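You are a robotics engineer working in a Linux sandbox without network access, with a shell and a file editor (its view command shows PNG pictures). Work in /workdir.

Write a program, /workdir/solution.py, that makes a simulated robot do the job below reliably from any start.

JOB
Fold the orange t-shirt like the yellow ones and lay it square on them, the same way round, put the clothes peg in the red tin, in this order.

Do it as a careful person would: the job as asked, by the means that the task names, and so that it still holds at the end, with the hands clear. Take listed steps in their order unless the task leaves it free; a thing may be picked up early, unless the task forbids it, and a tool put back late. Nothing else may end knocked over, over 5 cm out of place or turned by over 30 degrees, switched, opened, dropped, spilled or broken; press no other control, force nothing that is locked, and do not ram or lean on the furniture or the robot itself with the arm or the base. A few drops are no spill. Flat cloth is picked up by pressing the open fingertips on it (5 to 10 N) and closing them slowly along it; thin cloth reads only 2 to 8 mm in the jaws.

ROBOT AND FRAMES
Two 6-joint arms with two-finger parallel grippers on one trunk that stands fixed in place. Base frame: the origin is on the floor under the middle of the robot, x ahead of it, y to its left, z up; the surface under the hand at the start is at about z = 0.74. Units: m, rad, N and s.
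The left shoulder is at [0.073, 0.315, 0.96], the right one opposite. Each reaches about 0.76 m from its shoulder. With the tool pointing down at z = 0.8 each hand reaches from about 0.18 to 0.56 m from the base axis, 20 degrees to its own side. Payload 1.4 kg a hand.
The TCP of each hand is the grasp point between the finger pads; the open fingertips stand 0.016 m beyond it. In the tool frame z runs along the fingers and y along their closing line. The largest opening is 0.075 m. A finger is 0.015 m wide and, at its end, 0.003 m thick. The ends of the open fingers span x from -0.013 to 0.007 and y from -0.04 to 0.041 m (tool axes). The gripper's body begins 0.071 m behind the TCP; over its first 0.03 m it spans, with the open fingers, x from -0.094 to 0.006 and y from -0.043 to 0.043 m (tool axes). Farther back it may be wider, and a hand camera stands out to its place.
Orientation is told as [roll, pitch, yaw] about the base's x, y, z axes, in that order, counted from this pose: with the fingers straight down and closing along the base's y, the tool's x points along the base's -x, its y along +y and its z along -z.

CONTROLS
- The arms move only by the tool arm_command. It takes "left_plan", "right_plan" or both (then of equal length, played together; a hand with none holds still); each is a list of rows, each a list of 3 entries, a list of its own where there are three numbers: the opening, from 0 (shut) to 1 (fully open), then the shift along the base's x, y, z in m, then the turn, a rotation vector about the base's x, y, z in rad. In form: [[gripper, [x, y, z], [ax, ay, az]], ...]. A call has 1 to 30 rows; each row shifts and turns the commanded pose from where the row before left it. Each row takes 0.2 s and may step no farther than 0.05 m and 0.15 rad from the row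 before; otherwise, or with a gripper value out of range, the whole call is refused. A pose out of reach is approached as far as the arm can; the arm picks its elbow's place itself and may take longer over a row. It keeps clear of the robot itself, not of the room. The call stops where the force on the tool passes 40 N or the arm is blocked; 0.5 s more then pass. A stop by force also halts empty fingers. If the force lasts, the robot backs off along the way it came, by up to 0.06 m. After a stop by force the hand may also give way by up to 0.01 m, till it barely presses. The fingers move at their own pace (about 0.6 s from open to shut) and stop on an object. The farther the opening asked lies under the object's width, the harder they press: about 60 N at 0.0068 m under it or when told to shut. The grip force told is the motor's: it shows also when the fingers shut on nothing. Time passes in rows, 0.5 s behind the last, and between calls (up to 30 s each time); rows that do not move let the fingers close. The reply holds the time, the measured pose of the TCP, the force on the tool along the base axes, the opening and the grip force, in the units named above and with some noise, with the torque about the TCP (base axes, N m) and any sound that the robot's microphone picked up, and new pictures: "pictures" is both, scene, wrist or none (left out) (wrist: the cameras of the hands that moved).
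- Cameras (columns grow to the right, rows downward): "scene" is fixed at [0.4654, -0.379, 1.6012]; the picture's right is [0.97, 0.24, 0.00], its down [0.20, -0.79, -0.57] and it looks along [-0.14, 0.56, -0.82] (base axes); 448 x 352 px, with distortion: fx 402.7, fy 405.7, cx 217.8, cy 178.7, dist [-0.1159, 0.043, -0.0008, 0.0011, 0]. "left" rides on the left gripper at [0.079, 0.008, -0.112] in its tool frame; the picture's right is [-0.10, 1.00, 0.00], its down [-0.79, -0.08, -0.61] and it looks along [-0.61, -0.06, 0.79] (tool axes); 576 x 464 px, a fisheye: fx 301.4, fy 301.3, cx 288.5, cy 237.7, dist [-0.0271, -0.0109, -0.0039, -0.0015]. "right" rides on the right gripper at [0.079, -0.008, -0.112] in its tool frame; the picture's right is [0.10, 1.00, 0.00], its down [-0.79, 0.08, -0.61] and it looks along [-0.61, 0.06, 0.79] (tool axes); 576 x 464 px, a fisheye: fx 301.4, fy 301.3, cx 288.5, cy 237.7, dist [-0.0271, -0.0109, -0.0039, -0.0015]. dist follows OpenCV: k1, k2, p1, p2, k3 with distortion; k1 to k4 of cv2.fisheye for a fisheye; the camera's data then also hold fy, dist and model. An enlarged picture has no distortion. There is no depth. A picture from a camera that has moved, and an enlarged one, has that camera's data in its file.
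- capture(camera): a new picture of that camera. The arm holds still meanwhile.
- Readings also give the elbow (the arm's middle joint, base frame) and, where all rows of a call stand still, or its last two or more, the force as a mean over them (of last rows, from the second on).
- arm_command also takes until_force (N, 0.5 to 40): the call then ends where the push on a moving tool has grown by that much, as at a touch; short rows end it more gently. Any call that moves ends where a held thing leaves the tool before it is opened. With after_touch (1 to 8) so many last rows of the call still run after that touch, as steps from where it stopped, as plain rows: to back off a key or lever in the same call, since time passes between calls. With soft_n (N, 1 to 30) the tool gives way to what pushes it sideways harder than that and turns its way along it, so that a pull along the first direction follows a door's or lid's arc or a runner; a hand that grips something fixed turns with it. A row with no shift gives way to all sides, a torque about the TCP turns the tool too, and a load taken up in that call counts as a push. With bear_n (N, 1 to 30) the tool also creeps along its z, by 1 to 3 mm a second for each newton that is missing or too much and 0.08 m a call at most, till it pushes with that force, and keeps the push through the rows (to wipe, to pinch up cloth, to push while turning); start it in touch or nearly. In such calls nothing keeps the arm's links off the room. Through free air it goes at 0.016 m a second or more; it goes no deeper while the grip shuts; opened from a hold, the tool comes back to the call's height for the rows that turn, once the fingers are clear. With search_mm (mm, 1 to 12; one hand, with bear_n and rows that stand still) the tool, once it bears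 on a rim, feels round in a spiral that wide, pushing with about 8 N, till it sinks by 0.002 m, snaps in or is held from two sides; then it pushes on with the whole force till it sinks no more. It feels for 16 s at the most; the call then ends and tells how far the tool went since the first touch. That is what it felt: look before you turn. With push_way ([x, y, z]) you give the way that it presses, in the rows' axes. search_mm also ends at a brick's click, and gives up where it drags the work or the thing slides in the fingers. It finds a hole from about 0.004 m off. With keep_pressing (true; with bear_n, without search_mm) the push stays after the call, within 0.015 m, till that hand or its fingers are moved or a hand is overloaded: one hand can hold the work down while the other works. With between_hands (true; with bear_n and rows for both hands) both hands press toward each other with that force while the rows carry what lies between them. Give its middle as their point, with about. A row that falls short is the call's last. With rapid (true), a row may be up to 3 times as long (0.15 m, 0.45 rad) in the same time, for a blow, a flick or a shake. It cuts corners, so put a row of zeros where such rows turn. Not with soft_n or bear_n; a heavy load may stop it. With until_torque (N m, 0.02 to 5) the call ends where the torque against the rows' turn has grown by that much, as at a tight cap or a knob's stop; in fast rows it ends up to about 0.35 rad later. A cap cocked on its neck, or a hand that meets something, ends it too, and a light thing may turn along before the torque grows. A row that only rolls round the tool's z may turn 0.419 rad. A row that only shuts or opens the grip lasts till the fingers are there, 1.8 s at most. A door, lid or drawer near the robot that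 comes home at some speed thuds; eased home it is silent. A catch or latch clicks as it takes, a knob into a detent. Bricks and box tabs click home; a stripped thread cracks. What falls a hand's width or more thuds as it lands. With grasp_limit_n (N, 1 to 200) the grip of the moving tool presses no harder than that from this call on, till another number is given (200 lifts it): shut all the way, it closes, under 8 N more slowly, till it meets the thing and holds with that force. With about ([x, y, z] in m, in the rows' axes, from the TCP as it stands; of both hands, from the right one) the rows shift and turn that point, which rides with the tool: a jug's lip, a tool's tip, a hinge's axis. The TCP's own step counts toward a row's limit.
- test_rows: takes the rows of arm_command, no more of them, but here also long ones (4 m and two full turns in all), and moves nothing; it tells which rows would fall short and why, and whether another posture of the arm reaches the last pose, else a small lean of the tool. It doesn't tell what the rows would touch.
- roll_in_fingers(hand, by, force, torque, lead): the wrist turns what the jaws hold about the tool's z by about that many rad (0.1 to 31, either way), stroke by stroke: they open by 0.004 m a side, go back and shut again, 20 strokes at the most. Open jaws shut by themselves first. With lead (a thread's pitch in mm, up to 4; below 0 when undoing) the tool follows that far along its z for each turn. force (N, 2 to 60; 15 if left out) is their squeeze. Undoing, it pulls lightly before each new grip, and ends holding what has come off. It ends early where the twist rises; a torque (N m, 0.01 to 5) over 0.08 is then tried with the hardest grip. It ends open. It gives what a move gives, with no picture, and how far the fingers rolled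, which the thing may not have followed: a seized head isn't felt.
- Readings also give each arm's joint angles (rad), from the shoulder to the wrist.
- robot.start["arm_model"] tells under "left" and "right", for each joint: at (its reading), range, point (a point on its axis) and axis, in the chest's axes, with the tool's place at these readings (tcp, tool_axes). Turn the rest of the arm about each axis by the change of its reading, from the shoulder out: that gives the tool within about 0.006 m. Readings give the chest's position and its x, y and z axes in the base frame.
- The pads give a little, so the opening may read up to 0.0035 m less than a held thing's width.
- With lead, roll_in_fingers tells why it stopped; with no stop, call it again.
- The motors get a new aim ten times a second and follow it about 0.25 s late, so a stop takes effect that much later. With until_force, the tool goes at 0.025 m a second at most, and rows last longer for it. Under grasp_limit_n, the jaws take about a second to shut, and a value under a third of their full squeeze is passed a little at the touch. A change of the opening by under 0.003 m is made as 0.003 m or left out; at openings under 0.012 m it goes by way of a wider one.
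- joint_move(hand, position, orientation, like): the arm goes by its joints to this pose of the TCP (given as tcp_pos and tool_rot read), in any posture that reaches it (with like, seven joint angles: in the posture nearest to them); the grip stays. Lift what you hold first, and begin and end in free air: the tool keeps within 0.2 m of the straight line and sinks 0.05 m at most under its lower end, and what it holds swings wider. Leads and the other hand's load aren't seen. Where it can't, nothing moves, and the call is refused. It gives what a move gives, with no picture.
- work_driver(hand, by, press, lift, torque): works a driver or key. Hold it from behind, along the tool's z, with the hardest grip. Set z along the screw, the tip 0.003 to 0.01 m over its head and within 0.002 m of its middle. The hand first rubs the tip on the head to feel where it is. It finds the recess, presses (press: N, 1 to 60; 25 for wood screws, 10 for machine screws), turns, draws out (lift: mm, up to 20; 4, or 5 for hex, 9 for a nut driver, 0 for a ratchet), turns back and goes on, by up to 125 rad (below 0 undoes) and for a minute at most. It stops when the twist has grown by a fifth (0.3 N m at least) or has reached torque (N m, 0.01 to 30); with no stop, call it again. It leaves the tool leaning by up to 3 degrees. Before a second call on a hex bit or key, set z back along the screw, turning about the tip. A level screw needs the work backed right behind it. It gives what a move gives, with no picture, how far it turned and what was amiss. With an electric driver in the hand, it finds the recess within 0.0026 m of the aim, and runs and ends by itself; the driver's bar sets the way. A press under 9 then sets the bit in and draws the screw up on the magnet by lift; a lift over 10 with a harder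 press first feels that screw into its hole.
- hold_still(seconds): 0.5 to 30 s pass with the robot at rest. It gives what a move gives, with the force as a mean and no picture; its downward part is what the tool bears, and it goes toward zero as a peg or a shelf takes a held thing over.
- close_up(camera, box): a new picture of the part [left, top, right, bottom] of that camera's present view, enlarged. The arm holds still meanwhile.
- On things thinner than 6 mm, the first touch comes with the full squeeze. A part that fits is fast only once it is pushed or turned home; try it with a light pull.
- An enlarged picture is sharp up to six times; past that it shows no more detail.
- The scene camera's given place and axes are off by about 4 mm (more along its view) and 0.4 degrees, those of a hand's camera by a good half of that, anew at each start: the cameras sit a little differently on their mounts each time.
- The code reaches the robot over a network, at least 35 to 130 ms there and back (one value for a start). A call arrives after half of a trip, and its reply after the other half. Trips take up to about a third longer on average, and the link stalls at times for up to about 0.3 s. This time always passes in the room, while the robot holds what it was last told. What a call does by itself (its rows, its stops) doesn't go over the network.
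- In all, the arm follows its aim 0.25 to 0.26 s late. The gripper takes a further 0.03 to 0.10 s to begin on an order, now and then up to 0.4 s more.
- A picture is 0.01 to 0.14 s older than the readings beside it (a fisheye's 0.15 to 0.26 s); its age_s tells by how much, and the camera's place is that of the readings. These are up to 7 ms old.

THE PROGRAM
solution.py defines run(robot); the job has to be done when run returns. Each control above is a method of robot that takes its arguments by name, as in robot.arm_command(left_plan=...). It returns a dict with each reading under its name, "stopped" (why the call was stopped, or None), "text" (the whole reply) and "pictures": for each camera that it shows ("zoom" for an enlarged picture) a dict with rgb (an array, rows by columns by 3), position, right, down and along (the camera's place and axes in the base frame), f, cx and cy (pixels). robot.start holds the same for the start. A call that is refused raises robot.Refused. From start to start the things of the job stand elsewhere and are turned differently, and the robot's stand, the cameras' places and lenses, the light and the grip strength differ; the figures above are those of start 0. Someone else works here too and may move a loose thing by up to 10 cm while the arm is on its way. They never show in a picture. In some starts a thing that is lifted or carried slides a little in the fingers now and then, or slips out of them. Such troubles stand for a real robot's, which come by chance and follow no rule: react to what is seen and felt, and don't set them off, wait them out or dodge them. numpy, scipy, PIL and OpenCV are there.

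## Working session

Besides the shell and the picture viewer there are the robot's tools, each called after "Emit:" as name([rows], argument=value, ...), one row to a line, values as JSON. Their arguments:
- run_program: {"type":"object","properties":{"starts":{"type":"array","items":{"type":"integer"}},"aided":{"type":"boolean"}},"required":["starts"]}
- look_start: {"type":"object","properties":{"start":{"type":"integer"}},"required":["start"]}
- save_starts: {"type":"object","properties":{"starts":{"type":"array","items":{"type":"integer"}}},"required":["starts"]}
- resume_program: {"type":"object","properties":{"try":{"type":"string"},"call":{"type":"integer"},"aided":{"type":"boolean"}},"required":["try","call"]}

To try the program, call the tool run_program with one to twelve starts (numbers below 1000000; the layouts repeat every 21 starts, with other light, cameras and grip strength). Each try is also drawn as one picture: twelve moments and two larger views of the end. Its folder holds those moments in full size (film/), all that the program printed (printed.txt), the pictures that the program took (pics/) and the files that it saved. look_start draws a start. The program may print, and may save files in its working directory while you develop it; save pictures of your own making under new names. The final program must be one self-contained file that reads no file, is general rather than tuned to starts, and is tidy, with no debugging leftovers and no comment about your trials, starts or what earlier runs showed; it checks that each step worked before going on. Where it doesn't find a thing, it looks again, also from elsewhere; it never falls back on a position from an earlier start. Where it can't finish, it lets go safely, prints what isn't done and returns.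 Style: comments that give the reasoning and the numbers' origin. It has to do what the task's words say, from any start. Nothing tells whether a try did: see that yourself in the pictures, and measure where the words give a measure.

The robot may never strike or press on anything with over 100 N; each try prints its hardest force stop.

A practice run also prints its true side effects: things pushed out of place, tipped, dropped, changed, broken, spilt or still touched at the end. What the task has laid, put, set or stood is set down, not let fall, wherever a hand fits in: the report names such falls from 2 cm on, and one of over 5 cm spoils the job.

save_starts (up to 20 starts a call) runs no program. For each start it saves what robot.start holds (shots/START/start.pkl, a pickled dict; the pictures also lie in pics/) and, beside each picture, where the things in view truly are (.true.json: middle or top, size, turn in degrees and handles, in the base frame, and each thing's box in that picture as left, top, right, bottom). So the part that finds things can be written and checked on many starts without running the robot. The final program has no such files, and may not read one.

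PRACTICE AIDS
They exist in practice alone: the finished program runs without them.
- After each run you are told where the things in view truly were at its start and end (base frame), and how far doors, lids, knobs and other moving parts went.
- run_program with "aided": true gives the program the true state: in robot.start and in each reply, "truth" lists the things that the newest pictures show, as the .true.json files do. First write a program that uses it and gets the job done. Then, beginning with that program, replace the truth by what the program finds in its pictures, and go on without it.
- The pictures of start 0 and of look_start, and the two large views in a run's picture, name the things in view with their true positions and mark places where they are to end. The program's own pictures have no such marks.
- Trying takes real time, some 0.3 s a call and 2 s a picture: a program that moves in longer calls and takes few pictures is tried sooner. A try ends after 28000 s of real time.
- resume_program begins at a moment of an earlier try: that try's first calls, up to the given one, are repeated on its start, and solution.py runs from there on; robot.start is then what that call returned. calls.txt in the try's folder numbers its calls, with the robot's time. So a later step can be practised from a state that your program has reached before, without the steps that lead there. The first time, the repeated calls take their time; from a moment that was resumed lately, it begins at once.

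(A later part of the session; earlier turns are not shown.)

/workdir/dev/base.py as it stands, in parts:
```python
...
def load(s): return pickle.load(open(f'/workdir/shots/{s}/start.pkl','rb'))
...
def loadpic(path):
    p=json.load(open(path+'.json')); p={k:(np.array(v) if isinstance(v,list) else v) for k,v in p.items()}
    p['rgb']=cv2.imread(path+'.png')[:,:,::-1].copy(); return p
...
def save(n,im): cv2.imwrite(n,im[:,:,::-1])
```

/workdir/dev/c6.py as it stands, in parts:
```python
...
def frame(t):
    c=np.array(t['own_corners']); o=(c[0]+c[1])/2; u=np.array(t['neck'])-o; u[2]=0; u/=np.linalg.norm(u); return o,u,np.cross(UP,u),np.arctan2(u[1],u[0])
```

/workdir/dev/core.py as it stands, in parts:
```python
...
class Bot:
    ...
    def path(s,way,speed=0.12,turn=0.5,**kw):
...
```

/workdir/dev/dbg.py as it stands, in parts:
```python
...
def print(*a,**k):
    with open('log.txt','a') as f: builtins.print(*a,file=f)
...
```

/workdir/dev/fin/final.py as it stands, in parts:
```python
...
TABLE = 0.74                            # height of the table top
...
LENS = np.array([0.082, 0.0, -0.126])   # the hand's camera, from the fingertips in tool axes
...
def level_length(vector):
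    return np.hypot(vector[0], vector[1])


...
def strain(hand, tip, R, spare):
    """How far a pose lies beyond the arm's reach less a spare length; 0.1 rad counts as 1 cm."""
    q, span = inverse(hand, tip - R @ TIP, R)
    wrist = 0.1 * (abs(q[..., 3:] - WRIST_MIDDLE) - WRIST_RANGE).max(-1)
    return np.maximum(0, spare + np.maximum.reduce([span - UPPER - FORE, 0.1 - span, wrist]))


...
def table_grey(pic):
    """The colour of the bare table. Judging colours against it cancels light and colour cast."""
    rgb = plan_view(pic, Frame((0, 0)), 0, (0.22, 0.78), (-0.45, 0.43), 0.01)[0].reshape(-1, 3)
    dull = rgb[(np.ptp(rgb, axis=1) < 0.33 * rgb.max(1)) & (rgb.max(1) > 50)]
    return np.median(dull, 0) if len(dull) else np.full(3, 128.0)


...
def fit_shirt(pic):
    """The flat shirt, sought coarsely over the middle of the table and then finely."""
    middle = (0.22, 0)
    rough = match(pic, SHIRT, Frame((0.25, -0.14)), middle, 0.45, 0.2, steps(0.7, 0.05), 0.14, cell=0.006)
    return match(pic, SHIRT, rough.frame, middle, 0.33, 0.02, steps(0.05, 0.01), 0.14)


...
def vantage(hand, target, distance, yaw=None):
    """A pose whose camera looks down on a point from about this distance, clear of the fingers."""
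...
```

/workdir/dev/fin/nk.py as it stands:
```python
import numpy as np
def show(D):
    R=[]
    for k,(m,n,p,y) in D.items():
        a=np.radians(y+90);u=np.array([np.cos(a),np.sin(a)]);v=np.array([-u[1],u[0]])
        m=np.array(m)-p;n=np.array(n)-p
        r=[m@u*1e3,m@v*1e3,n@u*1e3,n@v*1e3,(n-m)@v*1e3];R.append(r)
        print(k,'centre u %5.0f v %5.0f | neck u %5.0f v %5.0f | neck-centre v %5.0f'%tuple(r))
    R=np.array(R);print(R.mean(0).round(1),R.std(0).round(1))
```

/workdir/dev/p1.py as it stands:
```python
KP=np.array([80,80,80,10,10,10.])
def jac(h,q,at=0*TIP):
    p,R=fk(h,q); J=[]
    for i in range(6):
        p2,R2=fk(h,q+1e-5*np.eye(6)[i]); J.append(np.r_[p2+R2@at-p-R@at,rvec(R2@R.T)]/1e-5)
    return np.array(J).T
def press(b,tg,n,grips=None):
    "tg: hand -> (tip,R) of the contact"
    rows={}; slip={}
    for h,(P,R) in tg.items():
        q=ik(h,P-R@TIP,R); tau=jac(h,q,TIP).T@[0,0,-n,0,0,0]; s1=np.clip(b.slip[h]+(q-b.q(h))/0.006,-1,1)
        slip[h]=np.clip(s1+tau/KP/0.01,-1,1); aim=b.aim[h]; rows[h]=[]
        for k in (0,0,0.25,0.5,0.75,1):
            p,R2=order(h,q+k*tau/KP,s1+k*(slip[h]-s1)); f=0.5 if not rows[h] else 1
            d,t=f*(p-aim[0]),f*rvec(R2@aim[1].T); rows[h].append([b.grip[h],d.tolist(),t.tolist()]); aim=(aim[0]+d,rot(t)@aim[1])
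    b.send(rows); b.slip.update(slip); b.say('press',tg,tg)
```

Emit:
run_program(starts=[532,533,534,535,536,537,538,539,540,541,542,543])

```text
start 532: the program ran to its end; ended at 223 s after 109 calls; force stops 0; side effects: none; picture: runs/042_start532/film.png
truly, at the start (base frame, m): orange t-shirt middle [0.46, -0.157, 0.742], its own corners (two of the hem, then the upper outer ends) [[0.235, 0.017, 0.742], [0.223, -0.315, 0.742], [0.566, -0.413, 0.743], [0.583, 0.091, 0.742]], the middle of its top edge [0.663, -0.164, 0.742], 100% lying open; clothes peg middle [0.524, 0.334, 0.747], turned -87.0 degrees; peg tin top [0.736, 0.279, 0.744], turned -86.0 degrees; folded yellow t-shirt middle [0.356, 0.293, 0.771], turned -84.0 degrees; folded yellow t-shirt middle [0.369, 0.291, 0.75], turned -86.0 degrees
truly, at the end (base frame, m): orange t-shirt middle [0.351, 0.293, 0.795], its own corners (two of the hem, then the upper outer ends) [[0.43, 0.325, 0.793], [0.448, 0.293, 0.788], [0.403, 0.308, 0.792], [0.41, 0.252, 0.798]], the middle of its top edge [0.46, 0.285, 0.785], 26% lying open; clothes peg middle [0.752, 0.277, 0.751], turned -95.0 degrees; peg tin top [0.736, 0.279, 0.744], turned -86.0 degrees; porch post middle [0.29, -0.525, 0.764], turned -90.0 degrees; gable with a hole middle [0.295, -0.585, 0.777], turned 0.0 degrees; porch post middle [0.37, -0.525, 0.764], turned -90.0 degrees; long plain log middle [0.295, -0.645, 0.75], turned 0.0 degrees; long green log middle [0.295, -0.695, 0.75], turned 0.0 degrees; long plain log middle [0.295, -0.745, 0.75], turned 0.0 degrees; chimney middle [0.47, -0.525, 0.759], turned -90.0 degrees; plain gable middle [0.475, -0.585, 0.777], turned 0.0 degrees; long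 plain log middle [0.295, -0.795, 0.75], turned 0.0 degrees; long plain log middle [0.475, -0.695, 0.75], turned 0.0 degrees; folded yellow t-shirt middle [0.356, 0.293, 0.771], turned -84.0 degrees; long plain log middle [0.475, -0.745, 0.75], turned 0.0 degrees; folded yellow t-shirt middle [0.369, 0.291, 0.75], turned -86.0 degrees
The shirt is on the pile and the peg is in the tin.

start 533: the program ran to its end; ended at 218 s after 111 calls; force stops 0; side effects: none; picture: runs/042_start533/film.png
truly, at the start (base frame, m): orange t-shirt middle [0.458, -0.14, 0.742], its own corners (two of the hem, then the upper outer ends) [[0.218, 0.014, 0.742], [0.236, -0.318, 0.742], [0.586, -0.386, 0.743], [0.559, 0.118, 0.743]], the middle of its top edge [0.661, -0.129, 0.742], 100% lying open; clothes peg middle [0.554, 0.269, 0.747], turned -76.0 degrees; peg tin top [0.667, 0.286, 0.744], turned -72.0 degrees; folded yellow t-shirt middle [0.347, 0.293, 0.771], turned -92.0 degrees; folded yellow t-shirt middle [0.357, 0.283, 0.75], turned -94.0 degrees; red tin middle [0.667, 0.286, 0.76], turned -72.0 degrees
truly, at the end (base frame, m): orange t-shirt middle [0.337, 0.291, 0.795], its own corners (two of the hem, then the upper outer ends) [[0.419, 0.299, 0.798], [0.42, 0.259, 0.79], [0.376, 0.305, 0.793], [0.395, 0.249, 0.804]], the middle of its top edge [0.45, 0.282, 0.783], 28% lying open; clothes peg middle [0.667, 0.289, 0.751], turned -82.0 degrees; peg tin top [0.667, 0.286, 0.744], turned -72.0 degrees; porch post middle [0.29, -0.525, 0.764], turned -90.0 degrees; gable with a hole middle [0.295, -0.585, 0.777], turned 0.0 degrees; porch post middle [0.37, -0.525, 0.764], turned -90.0 degrees; long plain log middle [0.295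, -0.645, 0.75], turned 0.0 degrees; long green log middle [0.295, -0.695, 0.75], turned 0.0 degrees; long plain log middle [0.295, -0.745, 0.75], turned 0.0 degrees; chimney middle [0.47, -0.525, 0.759], turned -90.0 degrees; plain gable middle [0.475, -0.585, 0.777], turned 0.0 degrees; long plain log middle [0.295, -0.795, 0.75], turned 0.0 degrees; long plain log middle [0.475, -0.695, 0.75], turned 0.0 degrees; folded yellow t-shirt middle [0.347, 0.293, 0.771], turned -92.0 degrees; long plain log middle [0.475, -0.745, 0.75], turned 0.0 degrees; folded yellow t-shirt middle [0.357, 0.283, 0.75], turned -94.0 degrees
The shirt is on the pile and the peg is in the tin.

start 534: the program ran to its end; ended at 215 s after 111 calls; force stops 0; side effects: none; picture: runs/042_start534/film.png
truly, at the start (base frame, m): orange t-shirt middle [0.428, -0.172, 0.742], its own corners (two of the hem, then the upper outer ends) [[0.189, -0.017, 0.742], [0.205, -0.349, 0.742], [0.554, -0.418, 0.743], [0.53, 0.086, 0.743]], the middle of its top edge [0.631, -0.162, 0.742], 100% lying open; clothes peg middle [0.514, 0.224, 0.747], turned -95.0 degrees; peg tin top [0.643, 0.215, 0.744], turned -57.0 degrees; folded yellow t-shirt middle [0.304, 0.319, 0.771], turned -83.0 degrees; folded yellow t-shirt middle [0.317, 0.317, 0.75], turned -86.0 degrees; red tin middle [0.643, 0.215, 0.76], turned -57.0 degrees
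truly, at the end (base frame, m): orange t-shirt middle [0.298, 0.322, 0.796], its own corners (two of the hem, then the upper outer ends) [[0.405, 0.371, 0.792], [0.384, 0.324, 0.795], [0.345, 0.355, 0.795], [0.344, 0.274, 0.799]], the middle of its top edge [0.406, 0.343, 0.788], 26% lying open; clothes peg middle [0.633, 0.212, 0.751], turned -99.0 degrees; peg tin top [0.643, 0.215, 0.744], turned -57.0 degrees; porch post middle [0.24, -0.525, 0.764], turned -90.0 degrees; gable with a hole middle [0.245, -0.585, 0.777], turned 0.0 degrees; porch post middle [0.32, -0.525, 0.764], turned -90.0 degrees; long plain log middle [0.245, -0.645, 0.75], turned 0.0 degrees; long green log middle [0.245, -0.695, 0.75], turned 0.0 degrees; chimney middle [0.42, -0.525, 0.759], turned -90.0 degrees; plain gable middle [0.425, -0.585, 0.777], turned 0.0 degrees; long plain log middle [0.245, -0.745, 0.75], turned 0.0 degrees; long green log middle [0.425, -0.645, 0.75], turned 0.0 degrees; long plain log middle [0.245, -0.795, 0.75], turned 0.0 degrees; long plain log middle [0.425, -0.695, 0.75], turned 0.0 degrees; folded yellow t-shirt middle [0.304, 0.319, 0.771], turned -83.0 degrees; folded yellow t-shirt middle [0.317, 0.317, 0.75], turned -86.0 degrees
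The shirt is on the pile and the peg is in the tin.

start 535: the program ran to its end; ended at 234 s after 111 calls; force stops 0; side effects: none; picture: runs/042_start535/film.png
truly, at the start (base frame, m): orange t-shirt middle [0.43, -0.207, 0.742], its own corners (two of the hem, then the upper outer ends) [[0.182, -0.066, 0.742], [0.218, -0.397, 0.742], [0.571, -0.446, 0.743], [0.517, 0.056, 0.743]], the middle of its top edge [0.632, -0.186, 0.742], 100% lying open; clothes peg middle [0.485, 0.236, 0.747], turned -95.0 degrees; peg tin top [0.586, 0.319, 0.744], turned -68.0 degrees; folded yellow t-shirt middle [0.291, 0.293, 0.771], turned -96.0 degrees; folded yellow t-shirt middle [0.3, 0.279, 0.75], turned -98.0 degrees; red tin middle [0.586, 0.319, 0.76], turned -68.0 degrees
truly, at the end (base frame, m): orange t-shirt middle [0.281, 0.299, 0.795], its own corners (two of the hem, then the upper outer ends) [[0.372, 0.302, 0.794], [0.365, 0.26, 0.79], [0.339, 0.298, 0.796], [0.328, 0.259, 0.806]], the middle of its top edge [0.389, 0.291, 0.783], 28% lying open; clothes peg middle [0.599, 0.325, 0.751], turned -81.0 degrees; peg tin top [0.586, 0.319, 0.744], turned -68.0 degrees; porch post middle [0.24, -0.575, 0.764], turned -90.0 degrees; gable with a hole middle [0.245, -0.635, 0.777], turned 0.0 degrees; porch post middle [0.32, -0.575, 0.764], turned -90.0 degrees; long plain log middle [0.245, -0.695, 0.75], turned 0.0 degrees; chimney middle [0.42, -0.575, 0.759], turned -90.0 degrees; long green log middle [0.245, -0.745, 0.75], turned 0.0 degrees; long plain log middle [0.245, -0.795, 0.75], turned 0.0 degrees; long green log middle [0.425, -0.695, 0.75], turned 0.0 degrees; folded yellow t-shirt middle [0.291, 0.293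, 0.771], turned -96.0 degrees; long plain log middle [0.425, -0.745, 0.75], turned 0.0 degrees; long plain log middle [0.245, -0.845, 0.75], turned 0.0 degrees; folded yellow t-shirt middle [0.3, 0.279, 0.75], turned -98.0 degrees; long plain log middle [0.425, -0.795, 0.75], turned 0.0 degrees
The shirt is on the pile and the peg is in the tin.

start 536: the program ran to its end; ended at 232 s after 118 calls; force stops 0; side effects: none; picture: runs/042_start536/film.png
truly, at the start (base frame, m): orange t-shirt middle [0.503, -0.158, 0.742], its own corners (two of the hem, then the upper outer ends) [[0.224, -0.1, 0.742], [0.358, -0.404, 0.742], [0.709, -0.343, 0.743], [0.506, 0.119, 0.743]], the middle of its top edge [0.688, -0.077, 0.742], 100% lying open; clothes peg middle [0.539, 0.258, 0.747], turned -83.0 degrees; peg tin top [0.679, 0.31, 0.744], turned -94.0 degrees; folded yellow t-shirt middle [0.314, 0.307, 0.771], turned -93.0 degrees; folded yellow t-shirt middle [0.324, 0.296, 0.75], turned -95.0 degrees
truly, at the end (base frame, m): orange t-shirt middle [0.306, 0.309, 0.795], its own corners (two of the hem, then the upper outer ends) [[0.385, 0.326, 0.794], [0.383, 0.298, 0.791], [0.354, 0.32, 0.788], [0.359, 0.258, 0.8]], the middle of its top edge [0.423, 0.312, 0.783], 27% lying open; clothes peg middle [0.692, 0.311, 0.751], turned -95.0 degrees; peg tin top [0.679, 0.31, 0.744], turned -94.0 degrees; porch post middle [0.29, -0.525, 0.764], turned -90.0 degrees; gable with a hole middle [0.295, -0.585, 0.777], turned 0.0 degrees; porch post middle [0.37, -0.525, 0.764], turned -90.0 degrees; long plain log middle [0.295, -0.645, 0.75], turned 0.0 degrees; long green log middle [0.295, -0.695, 0.75], turned 0.0 degrees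; long plain log middle [0.295, -0.745, 0.75], turned 0.0 degrees; chimney middle [0.47, -0.525, 0.759], turned -90.0 degrees; plain gable middle [0.475, -0.585, 0.777], turned 0.0 degrees; long plain log middle [0.295, -0.795, 0.75], turned 0.0 degrees; folded yellow t-shirt middle [0.314, 0.307, 0.771], turned -93.0 degrees; long plain log middle [0.475, -0.695, 0.75], turned 0.0 degrees; folded yellow t-shirt middle [0.324, 0.296, 0.75], turned -95.0 degrees; long plain log middle [0.475, -0.745, 0.75], turned 0.0 degrees
The shirt is on the pile and the peg is in the tin.

start 537: the program ran to its end; ended at 229 s after 123 calls; force stops 0; side effects: none; picture: runs/042_start537/film.png
truly, at the start (base frame, m): orange t-shirt middle [0.423, -0.221, 0.742], its own corners (two of the hem, then the upper outer ends) [[0.193, -0.053, 0.742], [0.19, -0.385, 0.742], [0.536, -0.474, 0.743], [0.54, 0.03, 0.743]], the middle of its top edge [0.626, -0.223, 0.742], 100% lying open; clothes peg middle [0.519, 0.378, 0.747], turned -135.0 degrees; peg tin top [0.628, 0.169, 0.744], turned -65.0 degrees; folded yellow t-shirt middle [0.285, 0.295, 0.771], turned -89.0 degrees; folded yellow t-shirt middle [0.295, 0.287, 0.75], turned -92.0 degrees; red tin middle [0.628, 0.169, 0.76], turned -65.0 degrees
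truly, at the end (base frame, m): orange t-shirt middle [0.277, 0.297, 0.796], its own corners (two of the hem, then the upper outer ends) [[0.372, 0.331, 0.795], [0.379, 0.213, 0.791], [0.316, 0.288, 0.793], [0.322, 0.243, 0.804]], the middle of its top edge [0.39, 0.291, 0.783], 27% lying open; clothes peg middle [0.62, 0.165, 0.751], turned -94.0 degrees; peg tin top [0.628, 0.169, 0.744], turned -65.0 degrees; porch post middle [0.24, -0.575, 0.764], turned -90.0 degrees; gable with a hole middle [0.245, -0.635, 0.777], turned 0.0 degrees; porch post middle [0.32, -0.575, 0.764], turned -90.0 degrees; long plain log middle [0.245, -0.695, 0.75], turned 0.0 degrees; chimney middle [0.42, -0.575, 0.759], turned -90.0 degrees; long green log middle [0.245, -0.745, 0.75], turned 0.0 degrees; long plain log middle [0.245, -0.795, 0.75], turned 0.0 degrees; long green log middle [0.425, -0.695, 0.75], turned 0.0 degrees; folded yellow t-shirt middle [0.285, 0.295, 0.771], turned -89.0 degrees; long plain log middle [0.425, -0.745, 0.75], turned 0.0 degrees; long plain log middle [0.245, -0.845, 0.75], turned 0.0 degrees; folded yellow t-shirt middle [0.295, 0.287, 0.75], turned -92.0 degrees; long plain log middle [0.425, -0.795, 0.75], turned 0.0 degrees
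The shirt is on the pile and the peg is in the tin.

start 538: the program ran to its end; ended at 221 s after 109 calls; force stops 0; side effects: none; picture: runs/042_start538/film.png
truly, at the start (base frame, m): orange t-shirt middle [0.562, -0.14, 0.742], its own corners (two of the hem, then the upper outer ends) [[0.348, 0.049, 0.742], [0.315, -0.283, 0.742], [0.652, -0.402, 0.743], [0.701, 0.1, 0.743]], the middle of its top edge [0.764, -0.159, 0.742], 100% lying open; clothes peg middle [0.548, 0.263, 0.747], turned -92.0 degrees; peg tin top [0.697, 0.346, 0.744], turned -128.0 degrees; folded yellow t-shirt middle [0.364, 0.279, 0.771], turned -85.0 degrees; folded yellow t-shirt middle [0.377, 0.275, 0.75], turned -88.0 degrees
truly, at the end (base frame, m): orange t-shirt middle [0.358, 0.271, 0.795], its own corners (two of the hem, then the upper outer ends) [[0.437, 0.296, 0.785], [0.441, 0.276, 0.788], [0.403, 0.293, 0.797], [0.419, 0.214, 0.803]], the middle of its top edge [0.478, 0.267, 0.782], 27% lying open; clothes peg middle [0.699, 0.344, 0.751], turned -90.0 degrees; peg tin top [0.697, 0.346, 0.744], turned -128.0 degrees; porch post middle [0.34, -0.525, 0.764], turned -90.0 degrees; gable with a hole middle [0.345, -0.585, 0.777], turned 0.0 degrees; long plain log middle [0.345, -0.645, 0.75], turned 0.0 degrees; porch post middle [0.42, -0.525, 0.764], turned -90.0 degrees; long green log middle [0.345, -0.695, 0.75], turned 0.0 degrees; long plain log middle [0.345, -0.745, 0.75], turned 0.0 degrees; chimney middle [0.52, -0.525, 0.759], turned -90.0 degrees; plain gable middle [0.525, -0.585, 0.777], turned 0.0 degrees; long plain log middle [0.345, -0.795, 0.75], turned 0.0 degrees; long plain log middle [0.525, -0.695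, 0.75], turned 0.0 degrees; folded yellow t-shirt middle [0.364, 0.279, 0.771], turned -85.0 degrees; long plain log middle [0.525, -0.745, 0.75], turned 0.0 degrees; folded yellow t-shirt middle [0.377, 0.275, 0.75], turned -88.0 degrees
The shirt is on the pile and the peg is in the tin.

start 539: the program ran to its end; ended at 215 s after 109 calls; force stops 0; side effects: none; picture: runs/042_start539/film.png
truly, at the start (base frame, m): orange t-shirt middle [0.44, -0.134, 0.742], its own corners (two of the hem, then the upper outer ends) [[0.183, -0.01, 0.742], [0.241, -0.338, 0.742], [0.597, -0.362, 0.743], [0.509, 0.134, 0.743]], the middle of its top edge [0.64, -0.099, 0.742], 100% lying open; clothes peg middle [0.482, 0.249, 0.747], turned -134.0 degrees; peg tin top [0.688, 0.339, 0.744], turned -56.0 degrees; folded yellow t-shirt middle [0.278, 0.315, 0.771], turned -79.0 degrees; folded yellow t-shirt middle [0.292, 0.315, 0.75], turned -81.0 degrees; red tin middle [0.688, 0.339, 0.76], turned -56.0 degrees
truly, at the end (base frame, m): orange t-shirt middle [0.28, 0.314, 0.796], its own corners (two of the hem, then the upper outer ends) [[0.376, 0.342, 0.8], [0.379, 0.328, 0.796], [0.329, 0.334, 0.795], [0.334, 0.269, 0.802]], the middle of its top edge [0.387, 0.337, 0.798], 25% lying open; clothes peg middle [0.703, 0.342, 0.751], turned -75.0 degrees; peg tin top [0.688, 0.339, 0.744], turned -56.0 degrees; gable with a hole middle [0.245, -0.535, 0.777], turned 0.0 degrees; porch post middle [0.24, -0.475, 0.764], turned -90.0 degrees; porch post middle [0.32, -0.475, 0.764], turned -90.0 degrees; long plain log middle [0.245, -0.595, 0.75], turned 0.0 degrees; long green log middle [0.245, -0.645, 0.75], turned 0.0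 degrees; plain gable middle [0.425, -0.535, 0.777], turned 0.0 degrees; long plain log middle [0.245, -0.695, 0.75], turned 0.0 degrees; chimney middle [0.42, -0.475, 0.759], turned -90.0 degrees; long green log middle [0.425, -0.595, 0.75], turned 0.0 degrees; long plain log middle [0.245, -0.745, 0.75], turned 0.0 degrees; long plain log middle [0.425, -0.645, 0.75], turned 0.0 degrees; long plain log middle [0.425, -0.695, 0.75], turned 0.0 degrees; long plain log middle [0.425, -0.745, 0.75], turned 0.0 degrees
The shirt is on the pile and the peg is in the tin.

start 540: the program ran to its end; ended at 216 s after 110 calls; force stops 0; side effects: none; picture: runs/042_start540/film.png
truly, at the start (base frame, m): orange t-shirt middle [0.427, -0.113, 0.742], its own corners (two of the hem, then the upper outer ends) [[0.206, 0.067, 0.742], [0.186, -0.265, 0.742], [0.526, -0.372, 0.743], [0.557, 0.131, 0.743]], the middle of its top edge [0.63, -0.126, 0.742], 100% lying open; clothes peg middle [0.546, 0.249, 0.747], turned -119.0 degrees; peg tin top [0.69, 0.288, 0.744], turned -114.0 degrees; folded yellow t-shirt middle [0.298, 0.367, 0.771], turned -87.0 degrees; folded yellow t-shirt middle [0.31, 0.361, 0.75], turned -90.0 degrees
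truly, at the end (base frame, m): orange t-shirt middle [0.29, 0.377, 0.796], its own corners (two of the hem, then the upper outer ends) [[0.362, 0.411, 0.797], [0.383, 0.372, 0.788], [0.336, 0.413, 0.792], [0.335, 0.317, 0.804]], the middle of its top edge [0.406, 0.369, 0.783], 27% lying open; clothes peg middle [0.708, 0.274, 0.751], turned -114.0 degrees; peg tin top [0.69, 0.288, 0.744], turned -114.0 degrees; porch post middle [0.24, -0.525, 0.764], turned -90.0 degrees; gable with a hole middle [0.245, -0.585, 0.777], turned 0.0 degrees; porch post middle [0.32, -0.525, 0.764], turned -90.0 degrees; long plain log middle [0.245, -0.645, 0.75], turned 0.0 degrees; long green log middle [0.245, -0.695, 0.75], turned 0.0 degrees; chimney middle [0.42, -0.525, 0.759], turned -90.0 degrees; plain gable middle [0.425, -0.585, 0.777], turned 0.0 degrees; long plain log middle [0.245, -0.745, 0.75], turned 0.0 degrees; long green log middle [0.425, -0.645, 0.75], turned 0.0 degrees; folded yellow t-shirt middle [0.298, 0.367, 0.771], turned -87.0 degrees; long plain log middle [0.425, -0.695, 0.75], turned 0.0 degrees; long plain log middle [0.245, -0.795, 0.75], turned 0.0 degrees; folded yellow t-shirt middle [0.31, 0.361, 0.75], turned -90.0 degrees
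The shirt is on the pile and the peg is in the tin.

start 541: the program ran to its end; ended at 216 s after 109 calls; force stops 0; side effects: none; picture: runs/042_start541/film.png
truly, at the start (base frame, m): orange t-shirt middle [0.456, -0.087, 0.742], its own corners (two of the hem, then the upper outer ends) [[0.193, 0.024, 0.742], [0.268, -0.301, 0.742], [0.624, -0.307, 0.743], [0.511, 0.185, 0.743]], the middle of its top edge [0.654, -0.041, 0.742], 100% lying open; clothes peg middle [0.477, 0.303, 0.747], turned -110.0 degrees; peg tin top [0.59, 0.252, 0.744], turned -64.0 degrees; folded yellow t-shirt middle [0.28, 0.427, 0.771], turned -88.0 degrees; folded yellow t-shirt middle [0.291, 0.42, 0.75], turned -91.0 degrees; red tin middle [0.59, 0.252, 0.76], turned -64.0 degrees
truly, at the end (base frame, m): orange t-shirt middle [0.278, 0.44, 0.796], its own corners (two of the hem, then the upper outer ends) [[0.361, 0.457, 0.796], [0.374, 0.418, 0.79], [0.324, 0.448, 0.787], [0.349, 0.406, 0.812]], the middle of its top edge [0.384, 0.435, 0.783], 27% lying open; clothes peg middle [0.599, 0.251, 0.751], turned -79.0 degrees; peg tin top [0.59, 0.252, 0.744], turned -64.0 degrees; gable with a hole middle [0.245, -0.535, 0.777], turned 0.0 degrees; porch post middle [0.24, -0.475, 0.764], turned -90.0 degrees; long plain log middle [0.245, -0.595, 0.75], turned 0.0 degrees; porch post middle [0.32, -0.475, 0.764], turned -90.0 degrees; long green log middle [0.245, -0.645, 0.75], turned 0.0 degrees; long plain log middle [0.245, -0.695, 0.75], turned 0.0 degrees; plain gable middle [0.425, -0.535, 0.777], turned 0.0 degrees; chimney middle [0.42, -0.475, 0.759], turned -90.0 degrees; folded yellow t-shirt middle [0.28, 0.427, 0.771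], turned -88.0 degrees; long green log middle [0.425, -0.595, 0.75], turned 0.0 degrees; long plain log middle [0.245, -0.745, 0.75], turned 0.0 degrees; folded yellow t-shirt middle [0.291, 0.42, 0.75], turned -91.0 degrees; long plain log middle [0.425, -0.645, 0.75], turned 0.0 degrees
The shirt is on the pile and the peg is in the tin.

start 542: the program ran to its end; ended at 202 s after 109 calls; force stops 0; side effects: clothes peg was let fall 2 cm into its place; picture: runs/042_start542/film.png
truly, at the start (base frame, m): orange t-shirt middle [0.501, -0.162, 0.742], its own corners (two of the hem, then the upper outer ends) [[0.261, -0.008, 0.742], [0.279, -0.34, 0.742], [0.629, -0.408, 0.743], [0.602, 0.096, 0.743]], the middle of its top edge [0.704, -0.151, 0.742], 100% lying open; clothes peg middle [0.557, 0.347, 0.747], turned -110.0 degrees; peg tin top [0.752, 0.306, 0.744], turned -78.0 degrees; folded yellow t-shirt middle [0.34, 0.304, 0.771], turned -101.0 degrees; folded yellow t-shirt middle [0.348, 0.291, 0.75], turned -104.0 degrees
truly, at the end (base frame, m): orange t-shirt middle [0.329, 0.306, 0.795], its own corners (two of the hem, then the upper outer ends) [[0.407, 0.315, 0.799], [0.415, 0.285, 0.791], [0.393, 0.312, 0.795], [0.365, 0.241, 0.805]], the middle of its top edge [0.441, 0.287, 0.783], 27% lying open; clothes peg middle [0.763, 0.305, 0.751], turned -87.0 degrees; peg tin top [0.752, 0.306, 0.744], turned -78.0 degrees; porch post middle [0.29, -0.525, 0.764], turned -90.0 degrees; gable with a hole middle [0.295, -0.585, 0.777], turned 0.0 degrees; porch post middle [0.37, -0.525, 0.764], turned -90.0 degrees; long plain log middle [0.295, -0.645, 0.75], turned 0.0 degrees; long green log middle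 [0.295, -0.695, 0.75], turned 0.0 degrees; long plain log middle [0.295, -0.745, 0.75], turned 0.0 degrees; chimney middle [0.47, -0.525, 0.759], turned -90.0 degrees; plain gable middle [0.475, -0.585, 0.777], turned 0.0 degrees; long plain log middle [0.295, -0.795, 0.75], turned 0.0 degrees; long plain log middle [0.475, -0.695, 0.75], turned 0.0 degrees; folded yellow t-shirt middle [0.34, 0.304, 0.771], turned -101.0 degrees; long plain log middle [0.475, -0.745, 0.75], turned 0.0 degrees; folded yellow t-shirt middle [0.348, 0.291, 0.75], turned -104.0 degrees
The shirt is on the pile and the peg is in the tin.

start 543: the program ran to its end; ended at 218 s after 122 calls; force stops 0; side effects: none; picture: runs/042_start543/film.png
truly, at the start (base frame, m): orange t-shirt middle [0.416, -0.087, 0.742], its own corners (two of the hem, then the upper outer ends) [[0.196, 0.093, 0.742], [0.175, -0.239, 0.742], [0.515, -0.346, 0.743], [0.546, 0.157, 0.743]], the middle of its top edge [0.619, -0.1, 0.742], 100% lying open; clothes peg middle [0.522, 0.289, 0.747], turned -50.0 degrees; peg tin top [0.672, 0.353, 0.744], turned -88.0 degrees; folded yellow t-shirt middle [0.293, 0.322, 0.771], turned -84.0 degrees; folded yellow t-shirt middle [0.307, 0.319, 0.75], turned -86.0 degrees; red tin middle [0.672, 0.353, 0.76], turned -88.0 degrees
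truly, at the end (base frame, m): orange t-shirt middle [0.292, 0.33, 0.795], its own corners (two of the hem, then the upper outer ends) [[0.364, 0.349, 0.795], [0.384, 0.323, 0.787], [0.346, 0.343, 0.791], [0.353, 0.287, 0.802]], the middle of its top edge [0.404, 0.344, 0.782], 27% lying open; clothes peg middle [0.683, 0.351, 0.751], turned -69.0 degrees; peg tin top [0.672, 0.353, 0.744], turned -88.0 degrees; gable with a hole middle [0.245, -0.535, 0.777], turned 0.0 degrees; porch post middle [0.24, -0.475, 0.764], turned -90.0 degrees; porch post middle [0.32, -0.475, 0.764], turned -90.0 degrees; long plain log middle [0.245, -0.595, 0.75], turned 0.0 degrees; long green log middle [0.245, -0.645, 0.75], turned 0.0 degrees; long plain log middle [0.245, -0.695, 0.75], turned 0.0 degrees; plain gable middle [0.425, -0.535, 0.777], turned 0.0 degrees; chimney middle [0.42, -0.475, 0.759], turned -90.0 degrees; long green log middle [0.425, -0.595, 0.75], turned 0.0 degrees; long plain log middle [0.245, -0.745, 0.75], turned 0.0 degrees; long plain log middle [0.425, -0.645, 0.75], turned 0.0 degrees; long plain log middle [0.425, -0.695, 0.75], turned 0.0 degrees; folded yellow t-shirt middle [0.293, 0.322, 0.771], turned -84.0 degrees
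The shirt is on the pile and the peg is in the tin.
```

```bash
cd /workdir/dev/fin; python3 p1.py 042 2>&1 | tail -14; python3 - <<'E'
from nk import show
show({532:([0.351,0.293],[0.46,0.285],[0.356,0.293],-84),
533:([0.337,0.291],[0.45,0.282],[0.347,0.293],-92),
534:([0.298,0.322],[0.406,0.343],[0.304,0.319],-83),
535:([0.281,0.299],[0.389,0.291],[0.291,0.293],-96),
536:([0.306,0.309],[0.423,0.312],[0.314,0.307],-93),
537:([0.277,0.297],[0.39,0.291],[0.285,0.295],-89),
538:([0.358,0.271],[0.478,0.267],[0.364,0.279],-85),
539:([0.28,0.314],[0.387,0.337],[0.278,0.315],-79),
540:([0.29,0.377],[0.406,0.369],[0.298,0.367],-87),
541:([0.278,0.44],[0.384,0.435],[0.28,0.427],-88),
542:([0.329,0.306],[0.441,0.287],[0.34,0.304],-101),
543:([0.292,0.33],[0.404,0.344],[0.293,0.322],-84)})
E
for s in 536 537 543; do ls /workdir/runs/042_start$s/pics/*.png | xargs -n1 basename | sed 's/.png//' | tail -22 | tr '\n' ' '; echo; done
```

```text
532 u  -106  109 len  215 | v   -93   91 width  184 | far   -95   93 near   -84   90 | sun  -38 | cam shift 12
533 u  -115  111 len  226 | v   -96   96 width  192 | far   -97   97 near   -91   92 | sun  -32 | cam shift 2
534 u  -107  116 len  223 | v   -86   96 width  182 | far   -87   97 near   -82   92 | sun  -24 | cam shift 15
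535 u  -111  108 len  219 | v   -93  106 width  199 | far   -95  108 near   -81  100 | sun  -20 | cam shift 26
536 u  -113  113 len  226 | v   -93   97 width  190 | far   -80   99 near   -93   86 | sun  -28 | cam shift 10
537 u  -111  111 len  222 | v   -98   89 width  187 | far  -100   91 near   -87   88 | sun  -34 | cam shift 20
538 u  -111  113 len  224 | v   -95   76 width  171 | far   -92   74 near   -95   77 | sun  -48 | cam shift 12
539 u  -102  119 len  221 | v   -91   88 width  179 | far   -85   89 near   -92   80 | sun  -34 | cam shift 7
540 u  -112  115 len  227 | v   -78  106 width  184 | far   -79  105 near   -72   99 | sun  -25 | cam shift 8
541 u   -99  121 len  220 | v   -77  107 width  184 | far   -71  109 near   -78   96 | sun  -20 | cam shift 15
542 u  -114  108 len  222 | v   -92   90 width  182 | far   -90   92 near   -92   85 | sun  -32 | cam shift 12
543 u  -101  118 len  219 | v   -81   94 width  175 | far   -77   94 near   -82   89 | sun  -27 | cam shift 5
532 centre u    -5 v     1 | neck u   103 v   -19 | neck-centre v   -19
533 centre u   -10 v    -2 | neck u   103 v    -7 | neck-centre v    -5
534 centre u    -6 v     4 | neck u   104 v    11 | neck-centre v     8
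535 centre u   -11 v     5 | neck u    98 v     8 | neck-centre v     3
536 centre u    -8 v     2 | neck u   109 v    11 | neck-centre v     9
537 centre u    -8 v     2 | neck u   105 v    -6 | neck-centre v    -8
538 centre u    -7 v    -7 | neck u   113 v   -22 | neck-centre v   -14
539 centre u     2 v    -1 | neck u   111 v     1 | neck-centre v     2
540 centre u    -7 v    10 | neck u   108 v    -4 | neck-centre v   -14
541 centre u    -2 v    13 | neck u   104 v     4 | neck-centre v    -9
542 centre u   -11 v    -0 | neck u   102 v     3 | neck-centre v     3
543 centre u    -0 v     8 | neck u   113 v    10 | neck-centre v     2
[ -6.    2.8 106.   -0.8  -3.5] [ 4.   5.5  4.4 10.7  9. ]
027_right 031_right 037_left 040_left 044_left 047_left 051_left 055_left 065_right 080_zoom 083_left 087_right 098_zoom 115_left 116_zoom 119_left 120_zoom 124_left 127_left 137_left 142_zoom 145_left 
036_left 040_left 044_left 054_right 068_zoom 072_left 075_right 086_zoom 104_left 105_zoom 108_left 109_zoom 113_left 116_left 118_zoom 121_left 122_zoom 126_left 129_left 140_left 145_zoom 148_left 
036_left 040_left 044_left 054_right 067_zoom 071_left 075_right 084_zoom 102_left 103_zoom 106_left 107_zoom 111_left 114_left 116_zoom 119_left 120_zoom 124_left 127_left 138_left 143_zoom 146_left 
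```

View /workdir/dev/o.png

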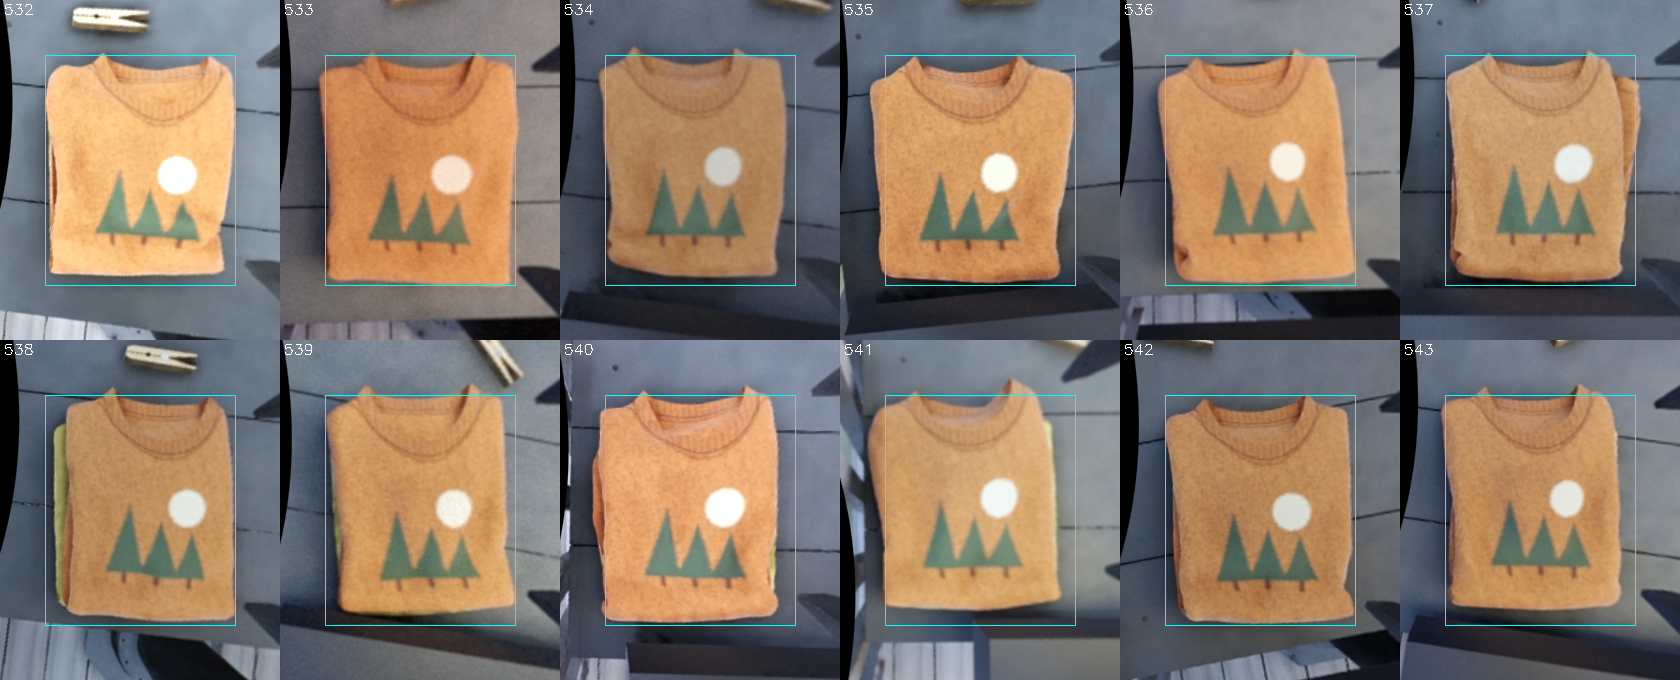

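```bash
cd /workdir/runs; ls 042_start536/pics/*.png | xargs -n1 basename | head -12 | tr '\n' ' '; python3 - <<'E'
from PIL import Image,ImageDraw
import glob
P=sorted(glob.glob('042_start536/pics/*.png'))
P=[p for p in P if not p.split('/')[-1].startswith('000')][:3]
P+=[f'042_start537/pics/{n}.png' for n in ('109_zoom','116_left','118_zoom')]+[f'042_start543/pics/{n}.png' for n in ('107_zoom','114_left','116_zoom')]
W=Image.new('RGB',(3*400,3*300))
for i,p in enumerate(P):
    im=Image.open(p).convert('RGB').resize((400,300)); ImageDraw.Draw(im).text((4,4),p[9:12]+' '+p.split('/')[-1],fill=(255,255,0)); W.paste(im,(i%3*400,i//3*300))
W.save('/workdir/dev/o42.png')
E
```

```text
000_left.png 000_right.png 000_scene.png 002_zoom.png 006_right.png 011_left.png 017_right.png 020_right.png 024_right.png 027_right.png 031_right.png 037_left.png xargs: basename: terminated by signal 13
```

View /workdir/dev/o42.png

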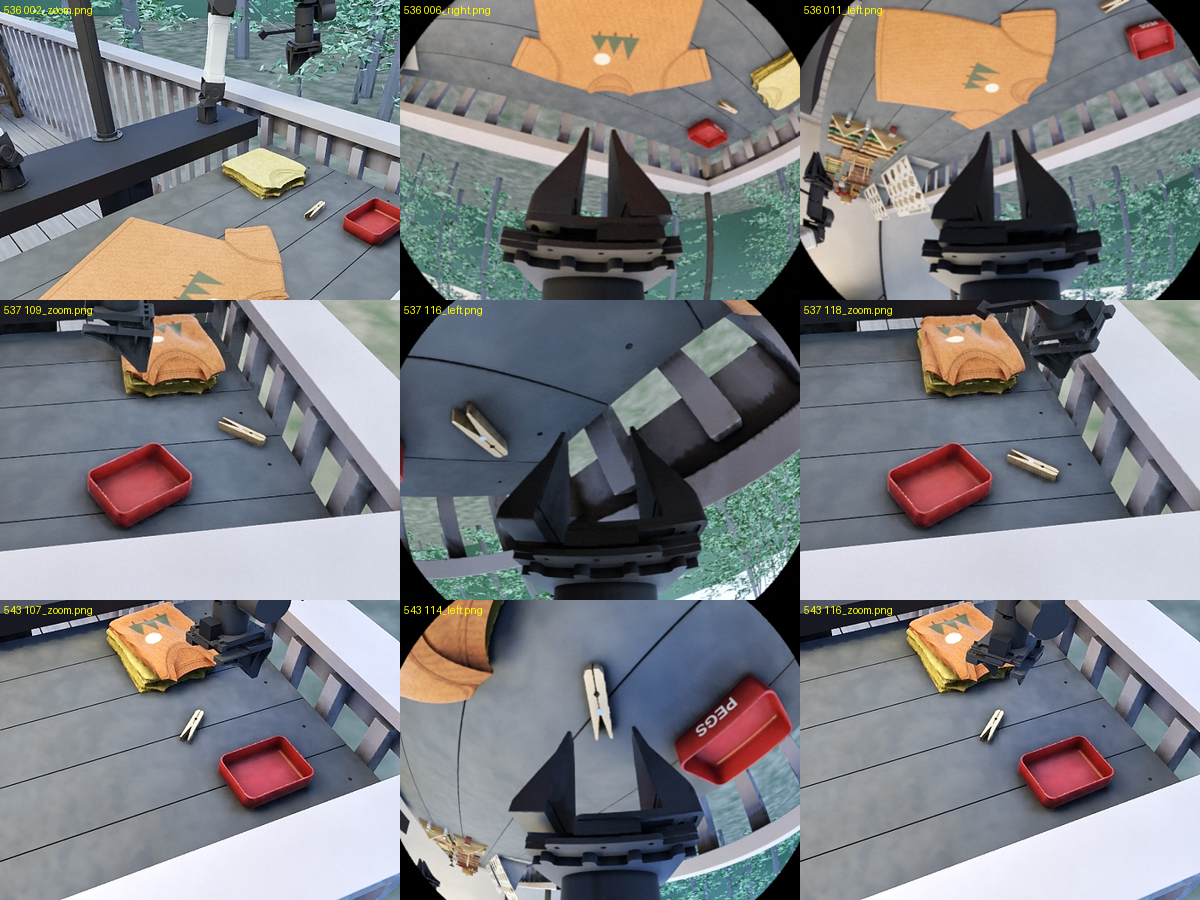

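```bash
cd /workdir/dev/fin; grep -n "GOOD, ROUGH\|^GOOD\|^ROUGH" b_vision.py a_core.py; sed -n '/^def match/,/^def fit_pile/p' b_vision.py; sed -n '/def overview/,/^$/p' a_core.py; python3 - <<'E'
import sys; sys.path.insert(0,'..')
from base import loadpic
from final import *
for n in ('002_zoom','006_right','011_left'):
    pic=loadpic('/workdir/runs/042_start536/pics/'+n); pic['grey']=table_grey(pic); f=fit_shirt(pic)
    print(n,f.frame and (f.frame.origin.round(3),np.degrees(f.frame.angle).round(1)),f.misfit,pic['position'].round(2))
E
```

```text
b_vision.py:113:GOOD, ROUGH = 0.22, 0.6
def match(pic, garment, guess, centre, radius, shift, turns, area, cell=0.002, pull=0.0):
    """Slide and turn a garment's outline, within a radius round a point of it, onto the picture.

    Its colour counts for a place and any other against it; dark cells may be the arm in front of
    it, and count for neither. pull favours the guess along edges that fix nothing. The misfit is
    what lies on the wrong side of the outline, plus what is lacking of the area that should show.
    """
    half, slide = int(radius / cell), int(shift / cell)
    shape = np.zeros((2 * (half + slide) + 1,) * 2, np.float32)
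    corners = (garment.outline - centre)[:, ::-1] / cell + half + slide
    cv2.fillPoly(shape, [(corners * 16).round().astype(np.int32)], 1, shift=4)
    offsets = np.arange(-slide, slide + 1) * cell
    span = (-half * cell, (half + 0.5) * cell)
    best_score, best = -np.inf, None
    for turn in turns:
        frame = guess.moved(*centre, turn)
        rgb, u, v = plan_view(pic, frame, garment.height, span, span, cell)
        hue, sat, light, glare = tones(pic, rgb)
        votes = np.where(garment.colour(hue, sat, light, glare), 1.0, -1.0 * (light > 0.5))
        votes = (votes * (np.hypot(u, v) < radius) * cell ** 2).astype(np.float32)
        scores = cv2.matchTemplate(shape, votes, cv2.TM_CCORR)
        scores = scores - pull * (offsets[:, None] ** 2 + offsets ** 2 + (radius * turn) ** 2)
        i, j = np.unravel_index(scores.argmax(), scores.shape)
        if scores[i, j] > best_score:
            inside = shape[i:i + 2 * half + 1, j:j + 2 * half + 1] > 0
            wrong = abs(votes[inside == (votes < 0)]).sum()
            lacking = max(0.0, area - votes[inside & (votes > 0)].sum())
            found = frame.moved(-offsets[i] - centre[0], -offsets[j] - centre[1])
            best_score, best = scores[i, j], Fit(found, (wrong + lacking) / area)
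    return best


def fit_shirt(pic):
    """The flat shirt, sought coarsely over the middle of the table and then finely."""
    middle = (0.22, 0)
    rough = match(pic, SHIRT, Frame((0.25, -0.14)), middle, 0.45, 0.2, steps(0.7, 0.05), 0.14, cell=0.006)
    return match(pic, SHIRT, rough.frame, middle, 0.33, 0.02, steps(0.05, 0.01), 0.14)


def fit_pile(pic, near):
    def overview(self, xs, ys):
        """An enlarged picture of this part of the table from the scene camera."""
        corners = project(self.scene, np.array([(x, y, TABLE) for x in xs for y in ys]))
        size = np.array(self.scene['rgb'].shape[1::-1])
        low = np.clip(corners.min(0), 0, size - 20)
        high = np.clip(corners.max(0), low + 20, size)
        reply = self.robot.close_up(camera='scene', box=[int(edge) for edge in (*low, *high)])
        return dict(reply['pictures']['zoom'], grey=self.scene_grey)

002_zoom (array([ 0.288, -0.26 ,  0.74 ]), np.float64(24.1)) 0.3064857 [ 0.98 -0.45  1.34]
006_right (array([ 0.267, -0.231,  0.74 ]), np.float64(18.3)) 0.30454275 [ 0.33 -0.24  1.16]
011_left (array([ 0.276, -0.249,  0.74 ]), np.float64(23.5)) 0.07857143 [0.3  0.13 1.15]
```

```bash
cd /workdir/dev/fin; cat > s1.py <<'E'
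import sys,glob,os,json,pickle; sys.path.insert(0,'..')
from base import loadpic
from final import *
cv2.setNumThreads(1)
T={}
for d in glob.glob('/workdir/shots/*/pics/*scene*.true.json'):
    s=int(d.split('/')[3]); J=json.load(open(d)); J=J if isinstance(J,list) else J.get('things',J.get('truth',[]))
    for t in J:
        if t['name'].startswith('orange') and 'own_corners' in t:
            c=np.array(t['own_corners']); o=(c[0]+c[1])/2; n=np.array(t['neck'])-o; T[s%21]=(o,np.arctan2(n[1],n[0]))
D=sorted(glob.glob('/workdir/runs/0[2-4]*_start*'))[int(sys.argv[1])::2]; seen=set()
for d in D:
    s=int(d.split('start')[1]); P=sorted(glob.glob(d+'/pics/*.png'))
    z=[p for p in P if 'zoom' in p and int(p.split('/')[-1][:3])<6]
    if not z or s in seen: continue
    seen.add(s)
    pic=loadpic(z[0][:-4]); pic['grey']=table_grey(loadpic(d+'/pics/000_scene')); f=fit_shirt(pic)
    o,a=T.get(s%21,(np.zeros(3),0))
    print(d[-12:],'L%2d'%(s%21),'m %.2f'%f.misfit,'err %.0f mm %.1f deg'%(level_length(f.frame.origin-o)*1e3,np.degrees(f.frame.angle-a)),flush=True)
E
(OMP_NUM_THREADS=1 python3 s1.py 0 > s1a.txt & OMP_NUM_THREADS=1 python3 s1.py 1 > s1b.txt; wait); cat s1a.txt s1b.txt | wc -l; cat s1a.txt s1b.txt | awk '{for(i=1;i<=NF;i++) if($i=="m") print $(i+1), $0}' | sort -r | head -12; ls /workdir/shots | wc -l
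```

```text
193
1.05 031_start330 L15 m 1.05 err 234 mm 35.1 deg
0.38 040_start488 L 5 m 0.38 err 5 mm -2.1 deg
0.35 027_start307 L13 m 0.35 err 16 mm 0.4 deg
0.30 042_start536 L11 m 0.30 err 7 mm 0.3 deg
0.21 039_start449 L 8 m 0.21 err 13 mm -0.2 deg
0.17 037_start423 L 3 m 0.17 err 9 mm 0.3 deg
0.17 036_start410 L11 m 0.17 err 14 mm 0.8 deg
0.17 034_start381 L 3 m 0.17 err 8 mm 0.3 deg
0.17 033_start348 L12 m 0.17 err 5 mm -0.0 deg
0.17 027_start309 L15 m 0.17 err 6 mm 0.7 deg
0.16 027_start310 L16 m 0.16 err 8 mm -0.4 deg
0.16 /024_start14 L14 m 0.16 err 16 mm 0.9 deg
24
```

```bash
cd /workdir/dev/fin; for d in 031_start330 040_start488; do echo $d; grep "fit_shirt" /workdir/runs/$d/log.txt; done; python3 - <<'E'
import sys,glob; sys.path.insert(0,'..')
from final import *
from PIL import Image,ImageDraw
P=[]
for d in ('031_start330','040_start488'):
    Q=sorted(glob.glob(f'/workdir/runs/{d}/pics/*.png')); P+=[Q[2]]+Q[4:6]
W=Image.new('RGB',(3*400,2*320))
for i,p in enumerate(P):
    im=Image.open(p).convert('RGB').resize((400,320)); ImageDraw.Draw(im).text((4,4),p[23:26]+' '+p.split('/')[-1],fill=(255,255,0)); W.paste(im,(i%3*400,i//3*320))
W.save('/workdir/dev/o42.png')
for hand,t,yaw in (('right',(0.45,-0.2),None),('right',(0.45,-0.14),np.pi/2),('right',(0.45,-0.2),np.pi/2),('right',(0.33,-0.2),None),('left',(0.45,0.0),None)):
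    tip,R=vantage(hand,np.array([*t,TABLE]),0.46,yaw); lens=tip+R@LENS
    along=R@np.array([-0.61,0,0.79]); down=R@np.array([-0.79,0,-0.61])
    hit=lambda a:(lambda d:(lens+d*(TABLE-lens[2])/d[2])[:2].round(2))(along*np.cos(a)+down*np.sin(a))
    print(hand,t,yaw,'tip',tip.round(2),'lens',lens.round(2),'top',hit(-0.78),'fingers',hit(-0.1),'strain',strain(hand,tip,R,0.0).round(3))
E
```

```text
031_start330
   fit_shirt F(0.056,-0.286,31.5) m=1.05
   fit_shirt F(0.183,-0.104,-1.7) m=0.35
   fit_shirt F(0.210,-0.165,-2.9) m=0.15
040_start488
   fit_shirt F(0.223,-0.259,9.7) m=0.38
   fit_shirt F(0.257,-0.228,7.4) m=0.35
   fit_shirt F(0.213,-0.270,12.0) m=0.09
right (0.45, -0.2) None tip [ 0.45 -0.2   1.07] lens [ 0.36 -0.22  1.19] top [ 0.35 -0.23] fingers [ 0.7  -0.14] strain 0.043
right (0.45, -0.14) 1.5707963267948966 tip [ 0.45 -0.14  1.07] lens [ 0.39 -0.21  1.19] top [ 0.61 -0.31] fingers [0.63 0.06] strain 0.0
right (0.45, -0.2) 1.5707963267948966 tip [ 0.45 -0.2   1.07] lens [ 0.4  -0.27  1.19] top [ 0.59 -0.37] fingers [ 0.6  -0.01] strain 0.0
right (0.33, -0.2) None tip [ 0.33 -0.2   1.07] lens [ 0.23 -0.24  1.17] top [ 0.28 -0.22] fingers [ 0.66 -0.08] strain 0.0
left (0.45, 0.0) None tip [0.39 0.04 1.07] lens [0.29 0.12 1.15] top [0.4  0.04] fingers [ 0.81 -0.28] strain 0.0
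```

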